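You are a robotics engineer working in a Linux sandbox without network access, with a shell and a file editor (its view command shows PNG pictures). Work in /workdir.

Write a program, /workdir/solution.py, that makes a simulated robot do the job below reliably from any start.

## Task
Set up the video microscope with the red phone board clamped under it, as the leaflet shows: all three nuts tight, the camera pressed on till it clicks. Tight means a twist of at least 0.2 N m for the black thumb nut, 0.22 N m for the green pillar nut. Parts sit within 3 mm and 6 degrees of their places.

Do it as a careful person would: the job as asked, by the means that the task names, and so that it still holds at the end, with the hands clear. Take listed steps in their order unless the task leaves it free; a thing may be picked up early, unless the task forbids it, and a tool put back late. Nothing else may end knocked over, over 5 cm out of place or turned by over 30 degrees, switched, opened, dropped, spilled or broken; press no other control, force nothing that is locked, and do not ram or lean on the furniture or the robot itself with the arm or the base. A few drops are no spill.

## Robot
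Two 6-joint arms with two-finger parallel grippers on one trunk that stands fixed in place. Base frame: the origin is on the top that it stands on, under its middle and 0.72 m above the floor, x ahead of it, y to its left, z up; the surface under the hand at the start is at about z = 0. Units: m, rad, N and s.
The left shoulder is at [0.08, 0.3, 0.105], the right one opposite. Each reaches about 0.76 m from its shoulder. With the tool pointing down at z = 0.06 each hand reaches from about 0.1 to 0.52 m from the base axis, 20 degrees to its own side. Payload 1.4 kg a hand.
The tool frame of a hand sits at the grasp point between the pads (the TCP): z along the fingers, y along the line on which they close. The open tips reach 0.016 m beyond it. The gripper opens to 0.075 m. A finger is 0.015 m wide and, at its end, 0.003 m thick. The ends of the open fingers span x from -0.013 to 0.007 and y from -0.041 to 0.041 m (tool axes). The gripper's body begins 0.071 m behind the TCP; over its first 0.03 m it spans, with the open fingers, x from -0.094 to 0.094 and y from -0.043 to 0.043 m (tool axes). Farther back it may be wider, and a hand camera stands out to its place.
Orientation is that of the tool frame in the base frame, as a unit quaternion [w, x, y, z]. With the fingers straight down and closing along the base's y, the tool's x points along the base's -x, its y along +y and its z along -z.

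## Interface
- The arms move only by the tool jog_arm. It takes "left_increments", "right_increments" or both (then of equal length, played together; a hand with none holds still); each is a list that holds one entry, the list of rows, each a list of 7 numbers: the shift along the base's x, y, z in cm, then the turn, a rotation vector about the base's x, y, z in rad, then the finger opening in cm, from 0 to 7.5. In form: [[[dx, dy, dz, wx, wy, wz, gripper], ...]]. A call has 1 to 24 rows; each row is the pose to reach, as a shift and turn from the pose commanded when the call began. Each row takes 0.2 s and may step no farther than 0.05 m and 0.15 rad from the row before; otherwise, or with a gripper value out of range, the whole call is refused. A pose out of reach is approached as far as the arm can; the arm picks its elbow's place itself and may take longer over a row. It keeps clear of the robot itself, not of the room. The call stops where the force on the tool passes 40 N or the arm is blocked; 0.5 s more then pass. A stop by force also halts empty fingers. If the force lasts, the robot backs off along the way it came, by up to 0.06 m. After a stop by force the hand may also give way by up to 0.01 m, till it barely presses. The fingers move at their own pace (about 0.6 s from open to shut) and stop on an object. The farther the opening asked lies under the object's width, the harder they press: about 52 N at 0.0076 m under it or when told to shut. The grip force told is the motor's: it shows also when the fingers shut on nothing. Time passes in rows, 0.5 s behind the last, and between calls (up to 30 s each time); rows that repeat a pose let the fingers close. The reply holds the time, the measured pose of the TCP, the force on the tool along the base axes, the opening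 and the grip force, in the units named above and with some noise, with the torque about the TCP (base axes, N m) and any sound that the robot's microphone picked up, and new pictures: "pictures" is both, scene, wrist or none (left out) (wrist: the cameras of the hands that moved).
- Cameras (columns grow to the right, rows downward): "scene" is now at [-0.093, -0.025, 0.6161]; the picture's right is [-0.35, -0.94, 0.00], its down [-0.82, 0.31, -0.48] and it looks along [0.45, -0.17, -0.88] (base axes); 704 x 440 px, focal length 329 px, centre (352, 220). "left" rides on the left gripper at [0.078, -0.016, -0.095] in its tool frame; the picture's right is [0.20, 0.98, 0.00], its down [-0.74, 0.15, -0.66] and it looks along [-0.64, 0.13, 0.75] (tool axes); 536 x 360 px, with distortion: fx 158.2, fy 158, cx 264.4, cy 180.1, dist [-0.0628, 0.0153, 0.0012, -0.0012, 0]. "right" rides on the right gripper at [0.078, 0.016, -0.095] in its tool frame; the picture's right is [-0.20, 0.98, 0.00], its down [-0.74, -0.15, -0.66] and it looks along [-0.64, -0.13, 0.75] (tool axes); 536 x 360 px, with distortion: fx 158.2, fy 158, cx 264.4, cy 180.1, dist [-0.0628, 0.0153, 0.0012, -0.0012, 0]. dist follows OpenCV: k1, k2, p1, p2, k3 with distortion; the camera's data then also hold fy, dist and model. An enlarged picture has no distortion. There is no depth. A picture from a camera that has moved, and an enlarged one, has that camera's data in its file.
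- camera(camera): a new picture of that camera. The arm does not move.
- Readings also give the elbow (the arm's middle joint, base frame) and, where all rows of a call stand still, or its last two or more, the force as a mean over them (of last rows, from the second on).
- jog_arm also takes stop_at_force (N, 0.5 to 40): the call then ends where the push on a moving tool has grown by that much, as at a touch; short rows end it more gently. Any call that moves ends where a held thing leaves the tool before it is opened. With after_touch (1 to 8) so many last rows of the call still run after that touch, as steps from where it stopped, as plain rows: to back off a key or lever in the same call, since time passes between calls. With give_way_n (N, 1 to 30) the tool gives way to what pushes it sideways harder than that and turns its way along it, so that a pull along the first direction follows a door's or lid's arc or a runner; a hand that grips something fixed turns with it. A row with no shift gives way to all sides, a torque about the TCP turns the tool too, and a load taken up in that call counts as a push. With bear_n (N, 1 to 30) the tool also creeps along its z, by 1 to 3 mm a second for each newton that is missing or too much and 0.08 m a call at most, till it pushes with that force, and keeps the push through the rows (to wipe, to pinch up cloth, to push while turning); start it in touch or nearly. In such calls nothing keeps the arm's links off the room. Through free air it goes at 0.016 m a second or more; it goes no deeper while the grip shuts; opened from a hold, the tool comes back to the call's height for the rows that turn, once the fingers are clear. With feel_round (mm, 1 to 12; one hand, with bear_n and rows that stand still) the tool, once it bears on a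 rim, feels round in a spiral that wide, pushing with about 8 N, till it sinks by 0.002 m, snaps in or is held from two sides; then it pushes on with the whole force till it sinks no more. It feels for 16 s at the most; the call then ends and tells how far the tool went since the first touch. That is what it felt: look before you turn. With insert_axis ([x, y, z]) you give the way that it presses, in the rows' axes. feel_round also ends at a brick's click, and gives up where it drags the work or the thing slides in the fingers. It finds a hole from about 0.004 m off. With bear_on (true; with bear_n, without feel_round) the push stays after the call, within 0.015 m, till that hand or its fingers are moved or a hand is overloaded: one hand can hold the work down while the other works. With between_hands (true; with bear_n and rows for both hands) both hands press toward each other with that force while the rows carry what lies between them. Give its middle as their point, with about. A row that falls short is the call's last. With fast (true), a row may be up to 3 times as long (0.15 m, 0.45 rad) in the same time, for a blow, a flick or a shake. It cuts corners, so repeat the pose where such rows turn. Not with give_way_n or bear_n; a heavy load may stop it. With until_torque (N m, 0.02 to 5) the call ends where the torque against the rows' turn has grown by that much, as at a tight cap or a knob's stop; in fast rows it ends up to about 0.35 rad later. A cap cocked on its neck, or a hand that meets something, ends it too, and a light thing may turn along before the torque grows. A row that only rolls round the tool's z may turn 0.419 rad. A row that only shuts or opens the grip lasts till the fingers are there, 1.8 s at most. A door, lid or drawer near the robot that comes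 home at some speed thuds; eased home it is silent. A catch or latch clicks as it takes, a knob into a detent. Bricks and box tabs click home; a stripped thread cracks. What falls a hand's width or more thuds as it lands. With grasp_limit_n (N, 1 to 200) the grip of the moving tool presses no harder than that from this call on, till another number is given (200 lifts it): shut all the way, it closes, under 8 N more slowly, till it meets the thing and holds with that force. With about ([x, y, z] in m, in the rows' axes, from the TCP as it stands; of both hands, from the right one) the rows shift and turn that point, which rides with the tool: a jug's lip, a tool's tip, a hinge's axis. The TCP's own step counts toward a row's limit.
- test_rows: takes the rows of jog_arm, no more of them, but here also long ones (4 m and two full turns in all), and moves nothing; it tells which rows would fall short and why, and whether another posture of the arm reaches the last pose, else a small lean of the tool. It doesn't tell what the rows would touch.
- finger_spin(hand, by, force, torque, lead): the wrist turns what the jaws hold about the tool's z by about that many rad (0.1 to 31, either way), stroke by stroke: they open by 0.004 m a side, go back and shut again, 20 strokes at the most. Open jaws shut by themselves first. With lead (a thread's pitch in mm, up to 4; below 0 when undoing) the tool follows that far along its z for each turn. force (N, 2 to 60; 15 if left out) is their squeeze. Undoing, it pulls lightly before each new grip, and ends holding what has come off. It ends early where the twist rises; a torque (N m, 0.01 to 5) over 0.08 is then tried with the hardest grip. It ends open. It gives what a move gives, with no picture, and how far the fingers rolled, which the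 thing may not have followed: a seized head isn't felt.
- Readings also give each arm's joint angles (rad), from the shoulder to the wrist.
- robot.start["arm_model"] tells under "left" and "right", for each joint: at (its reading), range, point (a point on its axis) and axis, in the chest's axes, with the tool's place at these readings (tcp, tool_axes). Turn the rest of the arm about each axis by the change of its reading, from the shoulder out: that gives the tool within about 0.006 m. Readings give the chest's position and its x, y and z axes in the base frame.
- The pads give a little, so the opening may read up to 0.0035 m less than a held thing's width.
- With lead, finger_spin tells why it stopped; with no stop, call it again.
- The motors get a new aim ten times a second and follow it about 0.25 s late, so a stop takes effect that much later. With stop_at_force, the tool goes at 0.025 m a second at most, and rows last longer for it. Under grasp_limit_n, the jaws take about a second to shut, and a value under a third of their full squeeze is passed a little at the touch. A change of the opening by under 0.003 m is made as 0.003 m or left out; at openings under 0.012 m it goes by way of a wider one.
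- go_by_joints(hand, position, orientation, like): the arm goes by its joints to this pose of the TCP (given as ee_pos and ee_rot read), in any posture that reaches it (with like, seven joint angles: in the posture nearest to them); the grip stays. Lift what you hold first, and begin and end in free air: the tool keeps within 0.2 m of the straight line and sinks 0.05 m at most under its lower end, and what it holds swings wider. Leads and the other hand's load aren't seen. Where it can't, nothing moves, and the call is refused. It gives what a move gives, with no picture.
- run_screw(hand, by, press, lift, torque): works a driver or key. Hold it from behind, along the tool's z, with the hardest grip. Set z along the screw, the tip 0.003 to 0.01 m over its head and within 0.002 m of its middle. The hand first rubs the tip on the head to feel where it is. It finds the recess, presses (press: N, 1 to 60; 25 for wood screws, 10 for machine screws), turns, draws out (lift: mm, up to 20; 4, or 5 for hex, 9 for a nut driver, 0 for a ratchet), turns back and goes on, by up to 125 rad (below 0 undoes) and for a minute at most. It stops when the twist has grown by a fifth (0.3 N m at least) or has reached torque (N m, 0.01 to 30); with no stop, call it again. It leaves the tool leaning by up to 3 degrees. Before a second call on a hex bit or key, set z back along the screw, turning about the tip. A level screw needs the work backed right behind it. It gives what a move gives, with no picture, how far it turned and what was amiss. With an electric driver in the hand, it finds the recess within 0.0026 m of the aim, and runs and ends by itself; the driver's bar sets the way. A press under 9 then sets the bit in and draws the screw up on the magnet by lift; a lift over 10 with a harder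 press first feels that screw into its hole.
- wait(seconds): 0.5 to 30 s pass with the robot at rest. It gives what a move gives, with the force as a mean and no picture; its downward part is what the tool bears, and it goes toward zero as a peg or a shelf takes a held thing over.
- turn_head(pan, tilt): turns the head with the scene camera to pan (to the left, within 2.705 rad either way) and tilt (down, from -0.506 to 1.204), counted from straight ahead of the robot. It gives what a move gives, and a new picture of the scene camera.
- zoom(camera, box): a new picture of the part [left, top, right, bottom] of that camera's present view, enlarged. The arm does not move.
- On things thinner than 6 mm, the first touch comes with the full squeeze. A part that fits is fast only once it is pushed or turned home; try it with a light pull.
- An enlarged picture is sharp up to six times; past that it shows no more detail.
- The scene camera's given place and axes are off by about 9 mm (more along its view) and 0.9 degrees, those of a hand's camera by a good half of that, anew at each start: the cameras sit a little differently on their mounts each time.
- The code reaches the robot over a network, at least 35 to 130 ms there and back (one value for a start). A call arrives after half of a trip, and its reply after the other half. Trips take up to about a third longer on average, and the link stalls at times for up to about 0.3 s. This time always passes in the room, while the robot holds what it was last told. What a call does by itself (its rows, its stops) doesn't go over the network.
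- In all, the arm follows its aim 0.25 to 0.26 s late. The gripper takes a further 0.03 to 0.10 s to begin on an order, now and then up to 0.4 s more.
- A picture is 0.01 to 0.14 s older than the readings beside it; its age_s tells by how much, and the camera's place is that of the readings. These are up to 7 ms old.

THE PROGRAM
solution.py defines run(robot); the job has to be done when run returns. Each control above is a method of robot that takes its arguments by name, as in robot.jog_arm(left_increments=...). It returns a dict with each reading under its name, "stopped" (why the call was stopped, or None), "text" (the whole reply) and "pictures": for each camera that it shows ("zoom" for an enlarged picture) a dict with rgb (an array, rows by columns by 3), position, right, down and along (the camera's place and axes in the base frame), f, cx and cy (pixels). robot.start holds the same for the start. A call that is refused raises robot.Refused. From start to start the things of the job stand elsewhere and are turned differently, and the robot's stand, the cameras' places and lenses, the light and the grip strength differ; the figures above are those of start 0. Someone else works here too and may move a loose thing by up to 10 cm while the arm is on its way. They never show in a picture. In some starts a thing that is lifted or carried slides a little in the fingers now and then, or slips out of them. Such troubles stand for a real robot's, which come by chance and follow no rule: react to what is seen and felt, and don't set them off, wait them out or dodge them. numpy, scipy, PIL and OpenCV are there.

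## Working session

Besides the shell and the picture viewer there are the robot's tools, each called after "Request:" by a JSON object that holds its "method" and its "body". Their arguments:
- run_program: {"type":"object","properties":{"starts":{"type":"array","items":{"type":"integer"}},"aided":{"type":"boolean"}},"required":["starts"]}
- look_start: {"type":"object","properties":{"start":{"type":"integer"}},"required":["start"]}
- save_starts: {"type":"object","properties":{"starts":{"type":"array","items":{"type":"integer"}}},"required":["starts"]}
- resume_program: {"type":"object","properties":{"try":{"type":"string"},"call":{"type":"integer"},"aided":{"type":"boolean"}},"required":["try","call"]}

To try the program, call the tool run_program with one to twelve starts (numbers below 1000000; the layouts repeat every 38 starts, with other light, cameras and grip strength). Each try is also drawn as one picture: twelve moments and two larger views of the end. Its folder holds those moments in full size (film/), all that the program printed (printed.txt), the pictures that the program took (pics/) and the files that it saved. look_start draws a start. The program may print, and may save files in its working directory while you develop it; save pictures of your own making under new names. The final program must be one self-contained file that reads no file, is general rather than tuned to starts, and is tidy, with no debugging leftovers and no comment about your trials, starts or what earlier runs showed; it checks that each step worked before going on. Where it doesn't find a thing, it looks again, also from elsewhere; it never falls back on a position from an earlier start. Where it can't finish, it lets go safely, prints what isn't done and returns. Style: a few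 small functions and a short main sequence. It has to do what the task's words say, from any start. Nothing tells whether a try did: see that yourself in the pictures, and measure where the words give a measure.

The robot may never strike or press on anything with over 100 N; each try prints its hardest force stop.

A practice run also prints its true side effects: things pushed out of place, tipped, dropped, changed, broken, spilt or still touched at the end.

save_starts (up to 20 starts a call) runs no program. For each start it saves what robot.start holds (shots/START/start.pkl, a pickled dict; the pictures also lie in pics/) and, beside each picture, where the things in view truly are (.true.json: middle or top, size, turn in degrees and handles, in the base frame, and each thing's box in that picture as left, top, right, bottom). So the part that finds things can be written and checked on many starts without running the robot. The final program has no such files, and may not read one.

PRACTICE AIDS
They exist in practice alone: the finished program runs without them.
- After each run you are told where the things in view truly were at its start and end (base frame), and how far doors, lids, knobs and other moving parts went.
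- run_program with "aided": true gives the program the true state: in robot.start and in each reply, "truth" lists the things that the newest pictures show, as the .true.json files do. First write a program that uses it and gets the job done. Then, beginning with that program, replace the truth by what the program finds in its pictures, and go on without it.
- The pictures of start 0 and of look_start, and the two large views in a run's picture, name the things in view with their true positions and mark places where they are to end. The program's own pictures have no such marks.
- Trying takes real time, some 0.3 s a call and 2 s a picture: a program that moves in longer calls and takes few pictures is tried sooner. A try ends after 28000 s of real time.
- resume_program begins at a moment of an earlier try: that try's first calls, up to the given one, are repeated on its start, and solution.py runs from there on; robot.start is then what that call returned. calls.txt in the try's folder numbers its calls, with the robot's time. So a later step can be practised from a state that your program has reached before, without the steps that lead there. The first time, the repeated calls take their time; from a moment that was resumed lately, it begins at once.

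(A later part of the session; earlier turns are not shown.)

```bash
cd /workdir; cat dev/src/85*
```

```text
# ---------------------------------------------------------------- picking and placing

STAND_DECK = 22.9                                 # just over the blocks of the clamps
NUDGED, FALLEN = spread((12, 12, 0.3), (0.003, 0.003, 0.2)), spread((8, 8, 4), (0.1, 0.1, 0.2))


def in_hand(part, slide, across=0.4):
    """The doubt about a held part that may have slid that far between the fingers, mostly downward."""
    carry, down = lever(part.local[:3, 3]), np.r_[part.parent.T[2, :3] * (slide, 0, slide), 0, 0, 0]
    return carry @ (spread((across * slide, 0.1, across * slide), (0.004, 0.025 * slide, 0.004)) + np.outer(down, down)) @ carry.T


def over(part, goal, height):
    """The tool's pose that holds the part that high over its goal."""
    T = lifted(goal, height)
    return part.parent.eased(T @ inv(part.local), T[:3, 3]) if height > part.seat.snug + 4 else T @ inv(part.local)


def look_at_held(bench, part):
    """Looks how the part hangs in the fingers."""
    bench.look(part.parent.camera, [part], {part: in_hand(part, 8.0, 0.6)})


def take_hold(plan):
    """Shuts the fingers on the part. That centres it between them, and squares it up unless it jams on its edges."""
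    part, arm = plan.part, plan.arm
    arm.grip(0, plan.pinch.squeeze)
    excess = arm.width + 1.5 - plan.pinch.width
    if not -3.5 < excess < 3.5 + 22 * abs(plan.skew):
        part.dropped = True
        part.loosen(NUDGED)
        raise Trouble(f'the fingers did not shut on the {part.name}')
    x, _, z, _, pitch, _ = gap(pose(), inv(part.T @ plan.approach) @ arm.T)
    part.put(arm, arm.T @ inv((plan.approach if excess > 5 else plan.grasp) @ pose((x, 0, z), ry(pitch))), spread(0, 0))
    part.loosen(in_hand(part, 0.5, 1.2 + 15 * abs(plan.skew)) + spread(0, 0.1 * abs(plan.skew)))
    arm.held, arm.held_width, arm.clicked = part, arm.width, False


def tell_lie(bench, arm, part):
    """Looks from close by which way up a part lies that has fallen; some of its sides are much alike from afar."""
    view, lie, finds = arm.camera.zoom(part.corners, 16), part.lie(part.T), []
    for other in part.lies():
        T = levelled(part.T, lie) @ inv(lie) @ other
        T = pose((part.middle - apply(T, part.shape.middle)) * (1, 1, 0)) @ T
        fit = locate(view, part.shape, T, FALLEN, bench.scene(part) + arm.bodies(arm.q)[:1])
        finds.append((fit.count * (fit.score - 0.6) * (1.15 if (other == lie).all() else 1), fit.T, other))
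    merit, T, best = max(finds, key=lambda find: find[0])
    if merit > 10 and (best != lie).any():
        part.put(None, *repose(bench, part, T, best, view.T[:3, 3]))


def make_sure(bench, plan, margin=12):
    """Looks from the hand, or else from the head, whether the part still lies where the plan has it."""
    part, arm = plan.part, plan.arm
    part.loosen(spread((1, 1, 0), (0, 0, 0.02)))
    slack, round_it = {part: FALLEN if part.dropped else NUDGED}, np.concatenate([part.corners + margin * rz(k * PI / 2)[0] for k in range(4)])
    if hidden(bench, plan, arm.q, part.T):
        bench.look(bench.head, [part], slack, round_it)
    else:
        if part.dropped and margin:
            tell_lie(bench, arm, part)
        part.found = bool(bench.look(arm.camera, [part], {**slack, arm: SWAY}, round_it))
    if not part.found or norm(gap(part.origin @ plan.grasp, part.T @ plan.grasp) * (1, 1, 1, 12, 12, 0)) > 12:
        bench.plan = None if part.found else plan
        raise Trouble(f'the {part.name} is not where it was')


def fetch(bench, plan):
    """Goes to the part, makes sure of it from close by, if need be over what is in the way, and takes hold of it."""
    part, arm = plan.part, plan.arm
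    part.local = part.local @ plan.pick_turn
    part.origin = part.T
    before = backed(part.T @ plan.approach, STANDOFF)
    higher = (arm.solve(lifted(before, rise)) for rise in range(20, 140, 20) if hidden(bench, plan, arm.joints(before), part.T))
    for q in islice((q for q in higher if q is not None and not hidden(bench, plan, q, part.T) and bench.clearance(arm, [q], plan.opening)[0] > 5), 1):
        bench.travel(arm, q, plan.opening)
        make_sure(bench, plan)
    bench.travel(arm, arm.joints(before), plan.opening)
    for distance in (14, 0, 0):
        make_sure(bench, plan, distance)
        miss = arm.settle(backed(part.T @ plan.approach, distance), np.array([1.5, 1.5, 0.8]) + distance)
        if miss > 5 + distance:
            arm.line(backed(arm.T, STANDOFF - distance), 8.0)
            part.found = False
            raise Trouble(f'something is in the way at the {part.name}')
        if miss < 2.2 and not distance:
            break
    part.origin = part.T
    take_hold(plan)


def lift(bench, plan):
    """Raises the held part clear of the table, or of its guide, and looks how it hangs."""
    part, arm = plan.part, plan.arm
    rise = part.seat.entry + 14 - part.miss[2] if part.near_seat else STANDOFF + part.origin[2, 3] - part.T[2, 3]
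    while rise > 0 and arm.solve(arm.raised(arm.aimed, rise)) is None:
        rise -= 2
    arm.line(arm.raised(arm.aimed, max(rise, 0)), 8.0)
    part.loosen(in_hand(part, 0.6))
    look_at_held(bench, part)
    bench.look(bench.head, [part], {arm: SWAY})


def attend(bench, plan):
    """Takes the idle hand to where its camera sees the held part and its seat from another side than the working one."""
    part, arm, idle = plan.part, plan.arm, plan.arm.other
    spot, work = part.seat.T[:3, 3] + UP * part.seat.entry, [plan.goal @ pose(R=rz(-k * plan.sweep / 3)) @ plan.grasp for k in range(4)]
    beside = [arm.q, *(arm.joints(backed(lifted(T, plan.drop), back)) for T in work[:4 if plan.sweep else 1] for back in (0, STANDOFF))]
    side = unit((arm.camera.T[:3, 3] - spot)[:2])
    points = np.r_[apply(lifted(plan.goal, part.seat.entry + 6), part.shape.sketch), apply(plan.goal, part.shape.sketch)]
    bodies = bench.scene(part) + arm.bodies(arm.q)

    def cost(way):
        return abs(norm(way) - 240) / 200 + 2 * abs(unit(way)[2] - 0.5) + abs(unit(way[:2]) @ side) / 2

    choices = outlooks(bench, idle, spot, cost, [q for q in beside if q is not None])
    shown = [in_sight(idle, q, points, bodies + idle.bodies(q)[:1]).mean() - k / 200 for k, q in enumerate(choices)]
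    try:
        if choices:
            bench.swing(idle, choices[np.argmax(shown)])
    except Trouble:
        bench.park(idle)


def see_stand(bench, arm):
    """Makes sure of the stand, which slides easily, from the idle hand and the head, or else from the working hand."""
    stand = bench.stand
    stand.loosen(spread((0.1, 0.1, 0), (0, 0, 0.001)))
    seen = bench.look(arm.other.camera, [stand], {stand: NUDGED / 4, arm.other: SWAY}) + bench.look(bench.head, [stand], {stand: NUDGED / 4})
    if not (seen or bench.look(arm.camera, [stand], {stand: NUDGED / 4})):
        find_again(bench, stand)
        raise Trouble('the stand has shifted')


def watch(bench, plan):
    """Looks at the held part and what it is to go on, from both hands and from the head."""
    part, arm, stand = plan.part, plan.arm, bench.stand
    see_stand(bench, arm)
    spot = part.seat.T[:3, 3] + UP * part.seat.entry
    marks = [t for t in bench.things if t is stand or t.seated and t.shape.distance(apply(inv(t.T), spot[None]))[0] < 45]
    near = np.r_[part.corners, spot + np.array([(x, y, -min(spot[2] - 10, 45)) for x in (-20, 20) for y in (-20, 20)])]
    part.loosen(in_hand(part, 0.5))
    look_at_held(bench, part)
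    bench.look_round(arm, [*marks, part], {arm: SWAY}, near)


def allow_for_slide(bench, plan):
    """Makes sure that the hand has room at the seat with the part as it now hangs."""
    actual = replace(plan, grasp=inv(plan.part.local))
    if norm(gap(plan.grasp, actual.grasp) * (1, 1, 1, 50, 50, 50)) > 6:
        cost, plan.drop = seat_cost(bench, actual, plan.goal)
        if cost == np.inf:
            raise Trouble(f'the {plan.part.name} has slid too far in the fingers')


def carry(bench, plan):
    """Brings the held part close over its seat."""
    part, arm, entry = plan.part, plan.arm, plan.part.seat.entry
    allow_for_slide(bench, plan)
    stops = [arm.joints(over(part, plan.goal, entry + rise)) for rise in (26, 20, 14, 8)]
    stops = [q for q in stops if q is not None and arm.nimble(q)]
    if not stops:
        raise Trouble(f'the {part.name} cannot be held over its place')
    bench.travel(arm, stops[0])
    part.seat.allow_for_play()
    attend(bench, plan)
    watch(bench, plan)
    allow_for_slide(bench, plan)
    arm.settle(over(part, plan.goal, entry + 6), 1.5)
    watch(bench, plan)


def wiggle(bench, plan, T, size, depth, hopping=False):
    """Rubs the held part round about the tool pose T, pressing lightly so that it drops into its guide, and lets it sink."""
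    arm, axis, path = plan.arm, pose(apply(T, plan.part.local[:3, 3])), []
    way, twist = bench.chance.uniform(0, 2 * PI), (0.015 if size > 2 else 0.04) * (plan.part.symmetry < ROUND)
    for k in range(18):
        reach = size * math.sin(1.26 * k) * (not hopping)
        shift = pose(reach * rz(way + 0.29 * k)[:, 0] - 1.5 * UP, rz(twist * math.sin(0.9 * k)))
        hop = hopping * size / 400 * bench.chance.choice((-1, 1), 6) * bench.chance.uniform(0.6, 1.3, 6)
        path.append(arm.pushing(axis @ shift @ inv(axis) @ T, axis[:3, 3], 0.7) + hop)
    arm.send(arm.along(T, 2.5) + path + arm.along(lifted(T, -depth), 1.6, start=lifted(T, -3)))


def resting_height(plan):
    """How high over its seat the part is when the hand can take it no lower."""
    part, seat = plan.part, plan.part.seat
    tips = apply(inv(part.local), fingers(round(plan.arm.width)).corners)[:, 2].min()
    return seat.thread or (3.0 if seat.click else max(plan.drop, -tips))


def beside_stud(plan, attempt):
    """Feels whether a nut that has gone down hangs free instead of resting on its thread."""
    part, arm = plan.part, plan.arm
    arm.line(lifted(arm.T, -part.miss[2] - 2.5), 2.0)
    free = part.miss[2] < 2.3 - attempt / 3
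    arm.relax()
    if free:
        arm.loosen(SWAY)
    return free


def enter(bench, plan):
    """Gets the part into its guide. Where it catches, it is raised and tried again close by."""
    part, arm, level = plan.part, plan.arm, plan.part.seat.snug
    for attempt in range(20):
        goal = pose(0.6 * math.sqrt(attempt) * rz(2.4 * attempt)[:, 0]) @ plan.goal
        arm.glide(over(part, goal, level + 4))
        end = min(resting_height(plan), level)
        wiggle(bench, plan, over(part, goal, level), 4.0, min(7, level - end + 4), (attempt + (part.symmetry == ROUND)) % 2)
        down = part.miss[2] < max(level - 3.2, end + 1.5 + attempt / 20)
        if down and not (part.seat.twist and beside_stud(plan, attempt)):
            return
        arm.line(lifted(arm.T, level + 6 - part.miss[2]), 4.0)
        if part.seat.twist and part.miss[2] < level - 1.5:
            return arm.relax()
        if down or attempt % 3 == 1:
            watch(bench, plan)
    raise Trouble(f'the {part.name} does not go onto its guide')


def lay(bench, plan):
    """Holds a part that is too thin to feel its pocket just over it, and shifts it till it is seen to be in line."""
    part, arm = plan.part, plan.arm
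    for attempt in range(5):
        arm.settle(over(part, plan.goal, max(resting_height(plan), 1.5) + 1.0), np.array([0.4, 0.4, 0.9]))
        watch(bench, plan)
        if np.abs(part.corners - apply(plan.goal, part.shape.corners))[:, :2].max() < 0.55 + attempt / 10:
            return


def slide(bench, plan):
    """Follows the guide down. Where the part sticks, it is rocked and held more loosely."""
    part, arm, stuck = plan.part, plan.arm, 0
    while (way := part.miss[2] - resting_height(plan)) > 1.8 and stuck < 4:
        before = part.miss[2]
        arm.line(lifted(arm.T, -min(way + 3, 10)), 2.0)
        if before - part.miss[2] < min(way - 1.8, 4):
            stuck += 1
            if part.seat.let_go and part.symmetry > 1:
                arm.grip(0, 4)
            wiggle(bench, plan, arm.T, 1.0, 4)
    if way > max(part.seat.let_go - plan.drop, 4) or norm(part.miss[:2]) > 6:
        raise Trouble(f'the {part.name} does not go down')
    plan.drop = max(part.miss[2], 0) * bool(part.seat.let_go)


def screw_down(plan):
    """Turns a nut clockwise, stroke by stroke, till three strokes running have ended against its twist."""
    part, arm, goal, tight = plan.part, plan.arm, plan.goal, 0
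    shares = np.linspace(0, 1, int(plan.sweep / 0.13) + 2)
    arc = [arm.joints(lifted(goal, 0.5 - 2 * share) @ pose(R=rz(-plan.sweep * share)) @ plan.grasp) for share in shares]
    for _ in range(int(2.5 * part.seat.thread * 2 * PI / plan.sweep)):
        arm.opening = plan.pinch.width + 9
        reached = np.argmin([norm(q - arm.q) for q in arc])
        arm.send([arm.target, *joint_steps(arm.q, arc[reached], 10.0, 0.1)[1:-1], *arc[reached::-1]])
        arm.opening = 0
        try:
            arm.send([arm.target, *arc[1:]], until_torque=part.seat.twist + 0.1)
            tight = 0
        except Stopped as stop:
            tight = tight + 1 if 'torque' in str(stop) else 0
        part.put(arm, lifted(goal, part.seat.thread / 2), spread(1.0, 0.01))
        if tight == 3:
            part.loose = False
            return
    raise Trouble(f'the {part.name} does not come tight')


def press_on(plan):
    """Pushes the part straight down, harder and harder, till it clicks."""
    part, arm = plan.part, plan.arm
    for force in range(4, 39, 2):
        T = over(part, plan.goal, part.miss[2])
        arm.send(joint_steps(arm.target, arm.pushing(T, part.middle, force), 8.0, 0.05)[1:])
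        if arm.clicked:
            return
    raise Trouble(f'the {part.name} does not click')


def let_go(plan, host):
    """Opens the fingers and draws them back."""
    part, arm = plan.part, plan.arm
    arm.relax()
    arm.held = None
    part.attach(host)
    part.loose &= not (part.seat.click and arm.clicked)
    arm.grip(min(max(plan.pinch.width, arm.width) + (8 if host else 13), WIDE_OPEN))
    arm.line(backed(arm.aimed, plan.retreat), 8.0)


def touchdown(bench, plan):
    """The tool's pose at which the part as it now hangs meets the table at its stopover, level if that can be done."""
    part, goal = plan.part, plan.stopover @ plan.seat_turn
    level = pick_cost(bench, replace(plan, grasp=inv(part.local), skew=0), goal, [part]) < np.inf
    tool = goal @ (inv(part.local) if level else plan.grasp)
    return lifted(tool, apply(goal, part.shape.corners)[:, 2].min() - apply(tool @ part.local, part.shape.corners)[:, 2].min())


def set_down(bench, plan):
    """Carries the held part to its stopover and leaves it there."""
    part, arm = plan.part, plan.arm
    bench.travel(arm, arm.joints(arm.raised(touchdown(bench, plan), STANDOFF)))
    look_at_held(bench, part)
    tool = touchdown(bench, plan)
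    arm.settle(lifted(tool, 6), 2.5)
    arm.line(lifted(tool, -4), 2.0)
    let_go(plan, None)
    part.put(None, levelled(part.T, plan.stopover @ plan.seat_turn), spread((2, 2, 0.1), (0.001, 0.001, 0.04)))
    part.rest = part.T[2, 3] * part.upright
    if plan.lean:
        part.lose()


def vantages(bench, arm, point):
    """Leaves the hand where it is, then takes it out of the way, then to other places from which it sees the point."""
    yield
    bench.park(arm)
    yield
    for q in outlooks(bench, arm, point)[:9:4]:
        bench.travel(arm, q)
        yield


def check(bench, plan):
    """Looks whether the part sits on its seat, from elsewhere too if it does not show at once or seems to be off."""
    part, seat, arm, doubts = plan.part, plan.part.seat, plan.arm, 0
    astray = spread((2, 2, 1 + max(plan.drop / 2, min(seat.entry, 25) / 3)), 0.05)
    seat.allow_for_play()
    for _ in vantages(bench, arm, apply(seat.T, part.shape.middle)):
        see_stand(bench, arm)
        part.put(seat.host, seat.T, spread((0.7, 0.7, 1.2), 0.02))
        part.found = part in bench.look_round(arm, [seat.host, part], {part: astray})
        doubts += part.found and not part.home
        if part.home or doubts == 2:
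            break
    if not part.found:
        part.lose()
    part.loose |= bool(seat.twist) and not part.home
    part.seated = part.home and not part.loose


def pushers(bench, part, point, way):
    """Ways for fingertips to stand against that point of a seated flat part's edge, just over the blocks of the clamps.

    One finger of the open hand takes a long side; the nearly shut hand takes an end, astride the stud.
    """
    low, opening = STAND_DECK - part.seat.T[2, 3], 13 if way[1] else part.pinches[0].width + 9
    for arm, side, tilt in product(bench.arms, (1, -1), TILTS[4:]):
        pinch = Pinch(opening, low, low + 2.5)
        tool = pinch.tool(side, tilt)
        pad = apply(tool, PAD)
        reach = (pad[pad[:, 2] < pinch.high] @ way).max() if way[1] else -opening / 2
        yield Plan(part, arm, pinch, pose(point - reach * way) @ tool, abs(tilt))


def push_edge(bench, part, point, way, distance):
    """Pushes a flat part that way, from that distance till that point of its edge is in its place."""
    def costed(plan):
        end = part.seat.T @ plan.grasp
        start = pose(-(distance + 4) * ahead) @ end
        return replace(plan, cost=plan.cost + strain(bench, plan.arm, [end, start, backed(start, STANDOFF)], plan.pinch.width, [part]))

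    ahead = part.seat.T[:3, :3] @ way
    for plan in cheapest(map(costed, pushers(bench, part, point, way)))[:1]:
        arm, start = plan.arm, pose(-(distance + 4) * way) @ plan.grasp
        bench.travel(arm, arm.joints(backed(part.seat.T @ start, STANDOFF)), plan.pinch.width)
        for height in (8, 0):
            bench.look(arm.camera, [bench.stand], {arm: SWAY})
            if arm.settle(lifted(part.seat.T @ start, height), np.array([1.5, 1.5, 0.7]) + height) > 5 + height:
                arm.line(backed(arm.T, STANDOFF), 8.0)
                return arm
        for beyond in (2, 3.5, 5, 6.5):
            arm.line(part.seat.T @ pose(beyond * way) @ plan.grasp, 0.8)
            if gap(part.seat.T @ plan.grasp, arm.T)[:3] @ ahead > 0.8:
                break
        arm.line(lifted(part.seat.T @ start, 2), 3.0)
        arm.line(backed(arm.aimed, STANDOFF), 8.0)
        return arm


def nudge(bench, plan):
    """Pushes a flat part that rides on its guides in between them, each time where its edge stands out most."""
    part, (x, y, _) = plan.part, plan.part.shape.hi
    points = np.array([(0, y, 0), (0, -y, 0), *((side * x, along, 0) for side in (1, -1) for along in (0, 22, -22))])
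    ways = -np.sign(points) * np.where(points[:, :1], (1, 0, 0), (0, 1, 0))
    for _ in range(6):
        out = dots(points - apply(inv(part.seat.T) @ part.T, points), ways) - np.abs(points[:, 1] * ways[:, 0]) / 100
        if part.seated or not part.found or out.max() > 9:
            return
        k = np.argmax(out + bench.chance.normal(0, 0.25, len(out)))
        check(bench, replace(plan, arm=push_edge(bench, part, points[k], ways[k], max(out[k], 0)) or plan.arm))
```

```bash
cd /workdir; cat dev/src/60*
```

```text
# ---------------------------------------------------------------- the bench: things, looking and finding a way

ROUND = 24                                        # the symmetry given to round things
ON_TABLE = spread((25, 25, 0.1), (0.001, 0.001, 0.2))
MODEL_ERROR = spread(0.12, 0.003)
GIRTH = np.repeat([74.0, 97.5], [8, 4])           # the robot keeps its arms apart as if their spines were this thick


class Thing(Frame):
    """Something with a shape. It lies at height rest till it is moved, and looks the same after each 1/symmetry turn."""

    def __init__(self, belief, name, shape, symmetry=1, rest=0.0):
        super().__init__(belief, None, pose(), spread(0, 0))
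        self.name, self.shape, self.symmetry, self.rest = name, shape, symmetry, rest
        self.found = self.mapped = self.dropped = self.seated = False

    @property
    def middle(self):
        return apply(self.T, self.shape.middle)

    @property
    def corners(self):
        return apply(self.T, self.shape.corners)

    @property
    def upright(self):
        return self.T[2, 2] > 0.7

    def lose(self):
        self.attach(None)
        self.found, self.dropped, self.rest = False, True, 0.0

    def turns(self):
        return [pose(R=rz(2 * PI * k / self.symmetry)) for k in range(self.symmetry)]

    @property
    def reversible(self):
        """Whether it is the same either way up."""
        return len(self.shape.solids) == 1

    def lies(self):
        """The ways in which it may lie on the table: upright or, once it has fallen, rolled over about its length."""
        size, lies = self.shape.hi - self.shape.lo, [pose((0, 0, self.rest))]
        for quarters in (1, 2, 3)[:self.dropped * (1 if self.reversible else 3)]:
            R = (ry if size[1] > size[0] + 1 else rx)(quarters * PI / 2)
            *base, height = np.abs(R) @ size
            if min(base) > 0.37 * height:
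                lies.append(pose((0, 0, -(self.shape.corners @ R[2]).min()), R))
        return lies

    def lie(self, T):
        """The way in which it lies at that pose."""
        return max(self.lies(), key=lambda lie: max(lie[2, :3] @ (T @ turn)[2, :3] for turn in self.turns()))


class Clutter:
    """How far points are from whatever else stands about: all that could lie behind pixels which don't show bare mat."""
    CELL, CORNER, COUNT = 10.0, np.array([-400.0, -1100.0, 0.0]), (140, 220, 72)

    def __init__(self, surveys):
        floor = np.stack(np.meshgrid(*map(np.arange, self.COUNT[:2]), 0, indexing='ij'), -1)[:, :, 0] * self.CELL + self.CORNER
        free, mat = np.zeros((*floor.shape[:2], 30), bool), np.zeros(floor.shape[:2], bool)
        for survey in surveys:
            survey.camera.recall(survey.view)
            bare = cv2.morphologyEx(survey.mat.astype(np.uint8), cv2.MORPH_OPEN, np.ones((7, 7))) > 0
            clear = cv2.morphologyEx((bare | survey.covered).astype(np.uint8), cv2.MORPH_CLOSE, np.ones((5, 5))) > 0
            for level in reversed(range(free.shape[2])):
                pixels = survey.view.project(floor + UP * level * self.CELL)
                inside = survey.view.inside(pixels)
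                free[..., level] |= inside & (survey.lookup(clear, pixels) | survey.lookup(survey.robot, pixels) & (floor[..., 0] < 150))
            mat |= inside & survey.lookup(bare, pixels)
        labels, _ = ndimage.label(ndimage.binary_opening(mat))
        rows = np.argwhere(labels == np.bincount(labels[labels > 0]).argmax())
        table = cv2.fillConvexPoly(np.zeros(mat.shape, np.uint8), cv2.convexHull(np.r_[rows, rows * (0, 1)][:, ::-1].astype(np.int32)), 1)
        height = np.where(free.any(2), np.minimum((free.argmax(2) + 1) // 2, 8), self.COUNT[2])
        height[floor[..., 0] < 20] = 0
        tall, rows = ndimage.median_filter(height, 2) == self.COUNT[2], np.arange(self.COUNT[0])[:, None]
        behind = rows - np.maximum.accumulate(np.where(~tall & (table > 0), rows, -99))
        height = np.where(tall & (behind < 15), 2 * behind + 2, height)                 # the leaflets lean back
        self.set_heights(ndimage.median_filter(np.where(table, height, self.COUNT[2]), 2))

    def set_heights(self, height):
        self.height, self.room = height, np.full(self.COUNT, np.inf, np.float32)
        for level in np.unique(height[height > 0]):
            aside, above = ndimage.distance_transform_edt(height < level), np.maximum(np.arange(self.COUNT[2]) - level + 1, 0)
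            self.room = np.minimum(self.room, self.CELL * np.hypot(aside[..., None], above, dtype=np.float32))

    def distance(self, points):
        return ndimage.map_coordinates(self.room, ((points - self.CORNER) / self.CELL).T, order=1, mode='nearest')


class Bench:
    def __init__(self, robot):
        self.robot, self.belief = robot, Belief()
        self.arms = [Arm(robot, self.belief, hand) for hand in SIDE]
        self.arms[1].other, self.arms[0].other = self.arms
        self.head = Head(robot, self.belief)
        self.plan = None
        self.things, self.surveys, self.clutter, self.chance = [], [], None, np.random.default_rng(0)
        self.jaws, self.stand = Thing(self.belief, 'fingers', None), self.add(Thing(self.belief, 'stand', STAND))

    def add(self, thing):
        self.things.append(thing)
        return thing

    @property
    def parts(self):
        return [thing for thing in self.things if isinstance(thing, Part)]

    def scene(self, *without):
        return [(thing.shape, thing.T) for thing in self.things if thing.found and thing not in without]

    def robot_bodies(self):
        return [body for arm in self.arms for body in arm.bodies(arm.q)] + [MAST]

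    def see(self, view, camera, thing, slack=None, least=0.45, others=None):
        """Fits the thing to the view and learns from that; tells whether it is there.

        slack tells which frames may have slipped, and how far; it is emptied when the view shows that they have.
        """
        view.T = camera.T
        if others is None:
            arm = camera.parent
            others = self.scene(thing) + (self.robot_bodies() if camera is self.head else arm.bodies(arm.q)[:1] + arm.other.bodies(arm.other.q))
        doubt = thing.doubt(camera) + MODEL_ERROR
        fit = locate(view, thing.shape, thing.T, doubt, others)
        if slack:
            known, enough = self.belief.P.copy(), max(0.5 * fit.count, 35 + 0.6 * thing.shape.radius)
            for frame, cov in slack.items():
                frame.loosen(cov)
            wide = thing.doubt(camera) + MODEL_ERROR
            if fit.score < 0.85:
                far = locate(view, thing.shape, thing.T, wide, others)
                fit = far if far.score > max(fit.score + 0.15, 0.6) and far.count > enough else fit
            surprise = gap(thing.T, fit.T)
            if fit.score < 0.6 or fit.count <= enough or surprise @ (np.linalg.inv(doubt) - np.linalg.inv(wide)) @ surprise < 14:
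                self.belief.P = known
            else:
                slack.clear()
        return fit.count >= 12 and fit.score >= least and self.learn(camera, thing, fit)

    def learn(self, camera, thing, fit):
        """Takes in a fit, allowing for a model that is a little off, most of all in the distance that its size tells."""
        carry, sight = lever(fit.T[:3, 3] - fit.middle), np.r_[fit.middle - camera.T[:3, 3], 0, 0, 0] * 0.2 / thing.shape.radius
        soften = np.linalg.inv(np.eye(6) + fit.info @ (carry @ MODEL_ERROR @ carry.T + np.outer(sight, sight)))
        self.belief.observe(thing.slope(camera), soften @ fit.info, soften @ (fit.pull + fit.info @ gap(thing.T, fit.T)))
        return True

    def look(self, camera, things, slack=None, points=None):
        """Takes one picture of the things and gives those that it shows. The slack goes for the first and the last."""
        points = np.concatenate([thing.corners for thing in things]) if points is None else points
        if not camera.face(points):
            return []
        view = camera.zoom(points, 16.0 if slack else 8.0)
        return [thing for thing in things if self.see(view, camera, thing, slack if thing in (things[0], things[-1]) else None)]

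    def look_round(self, arm, things, slack, points=None):
        """Looks from both hands and from the head. If one of them finds a slip, those before it look again."""
        cameras, shown = [arm.camera, arm.other.camera, self.head], []
        for k, camera in enumerate(cameras):
            unused = bool(slack)
            shown += self.look(camera, things, slack, points)
            if unused and not slack:
                cameras += cameras[:k]
        return shown

    def clearance(self, arm, path, opening, load=None, without=(), beside=(PARKED,)):
        """The least room round the arm, and round a load (points in the tool frame), at each of these joint angles.

        beside lists the joint angles that the other arm takes meanwhile.
        """
        balls = np.array([arm.balls(q, opening) for q in path])
        if load is not None:
            balls = np.concatenate([balls, [np.c_[apply(arm.tool(q), load), np.zeros(len(load))] for q in path]], 1)
        radius = balls[..., 3] + np.minimum(0.3 * balls[..., 3], 5)
        room = np.minimum(balls[..., 2] + 6, self.clutter.distance(balls[..., :3].reshape(-1, 3)).reshape(radius.shape) + 6) - radius
        own = [(FOOT_ZONE, arm.foot), (FOOT, arm.foot), MAST]
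        others = [(FOOT_ZONE, arm.other.foot), (COLUMN_ZONE, arm.other.foot), *(body for q in beside for body in arm.other.bodies(q))]
        for bodies, extra in ((self.scene(*without), 0), (own, 4), (others, 7)):
            for shape, T in bodies:
                local = apply(inv(T), balls[..., :3])
                near = ((local > shape.lo - radius[..., None] - 40) & (local < shape.hi + radius[..., None] + 40)).all(-1)
                room[near] = np.minimum(room[near], shape.distance(local[near]) - radius[near] - extra)
        for k, q in enumerate(path):
            upper = apply(inv(arm.mount.T @ pose(links(q)[0], rz(q[0]) @ ry(q[1]))), balls[k, 8:, :3])
            room[k, 8:] = np.minimum(room[k, 8:], UPPER_LINK.distance(upper) - radius[k, 8:] - 6)
        apart = cdist(np.concatenate([arm.spine(q) for q in path]), np.concatenate([arm.other.spine(q) for q in beside]))
        apart = apart - np.tile(GIRTH, len(path))[:, None] - np.tile(GIRTH, len(beside))
        return np.minimum(room.min(1), 2 * apart.reshape(len(path), -1).min(1)).clip(max=40)

    def travel(self, arm, q, opening=None):
        """Takes the arm to those joint angles, with the other one out of the way. The fingers only move in free air."""
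        self.park(arm.other)
        if opening not in (None, arm.opening):
            self.swing(arm, Route(self, arm, arm.target).climb(arm.target)[-1])
            arm.grip(opening)
        self.swing(arm, q)

    def park(self, arm):
        if np.abs(arm.q - PARKED).max() > 0.15:
            self.swing(arm, PARKED)

    def swing(self, arm, q):
        for _ in range(3):
            try:
                return arm.swing(*Route(self, arm, q).find())
            except Stopped as stop:
                print(f'The {arm.hand} arm was held up: {stop}')
        raise Trouble(f'the {arm.hand} arm does not get through')


class Route:
    """The search for a way along which an arm, with what it holds, can swing to a goal."""

    def __init__(self, bench, arm, goal):
        self.bench, self.arm, self.ends = bench, arm, [arm.target, goal]
        self.load = None if arm.held is None else apply(arm.held.local, arm.held.shape.sketch)
        self.chance, self.checked, self.ample = bench.chance, {}, 22
        self.tight = self.room(self.ends) - 2

    def room(self, path):
        arm = self.arm
        room = self.bench.clearance(arm, path, arm.width if arm.held else max(arm.width, arm.opening), self.load, [arm.held], [arm.other.q])
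        return np.where([arm.nimble(q) for q in path], room, np.minimum(room, 0))

    def tips(self, path):
        return np.array([self.arm.tool(q)[:3, 3] for q in path])

    def free(self, path):
        """Where there is room enough; near its ends the way may be as tight as they are."""
        away = np.linalg.norm(self.tips(path)[:, None] - self.tips(self.ends), axis=2)
        return self.room(path) > np.minimum((self.tight + self.ample / 150 * away).min(1), self.ample)

    def climb(self, q):
        """Short steps from q toward ever more room."""
        steps = []
        for _ in range(10):
            tries = q + joint_moves(q, unit(self.chance.normal(size=(40, 6)) + (0, 0, 1, 0, 0, 0)) * 22 / LEVERAGE, 30.0)
            room = self.room(tries)
            q = tries[room.argmax()]
            steps.append(q)
            if room.max() > 34:
                break
        return steps

    def level_stops(self):
        """Stops over the straight swing, and nearer to the foot and farther from it, with the tool turned as it is there."""
        stops = [self.arm.solve(self.arm.raised(pose(out * rz(q[0])[:, 0]) @ self.arm.tool(q), rise))
                 for q, rise, out in product(np.linspace(*self.ends, 4), (0, 45, 90, 135), (0, -70, 70)) if rise or out]
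        return [q for q in stops if q is not None]

    def shortest(self, nodes):
        """The shortest chain of nodes from the first to the second with all its links free, or None."""
        spots = np.c_[np.array(nodes) * (60, 60, 60, 60, 60, 40), self.tips(nodes)]
        cost = np.linalg.norm(spots[:, None] - spots, axis=2) ** 1.05 + 40
        if self.arm.held:                                 # a load is best kept low
            cost *= 1 + (spots[:, None, 8] + spots[:, 8]) / 250
        while True:
            for (a, b), free in self.checked.items():
                cost[a, b] = cost[b, a] = cost[a, b] if free else np.inf
            before, chain = dijkstra(cost, indices=1, return_predecessors=True)[1], [0]
            if before[0] < 0 or len(self.checked) > 900:
                return None
            while chain[-1] != 1:
                chain.append(before[chain[-1]])
            for link in zip(chain, chain[1:]):
                if link not in self.checked:
                    self.checked[link] = self.free(joint_steps(nodes[link[0]], nodes[link[1]], 12.0, 0.1)).all()
                if not self.checked[link]:
                    break
            else:
                return [nodes[k] for k in chain[1:]]

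    def find(self):
        nodes = list(self.ends)
        for attempt, self.ample in enumerate((22, 22, 22, 15, 15, 10, 10)):
            stops = self.level_stops() if self.arm.held and not attempt else []
            self.checked = {link: free for link, free in self.checked.items() if free or attempt not in (3, 5)}
            for end in self.ends:
                steps = self.climb(end)
                tucked = np.r_[steps[-1][0], -0.45, 1.2, 1.2, 0, steps[-1][5]]
                stops += steps + [steps[-1] + share * (tucked - steps[-1]) - (0, rise, 0, 0, 0, 0) + self.chance.normal(0, 0.1 * attempt, 6)
                                  for share in (0, 0.2, 0.45, 0.9) for rise in (0, 0.15, 0.35) if share or rise]
            nodes += [q for q, free in zip(stops, self.free(stops)) if free]
            way = self.shortest(nodes)
            if way:
                return way
        raise Trouble('there is no clear way for the arm')
```

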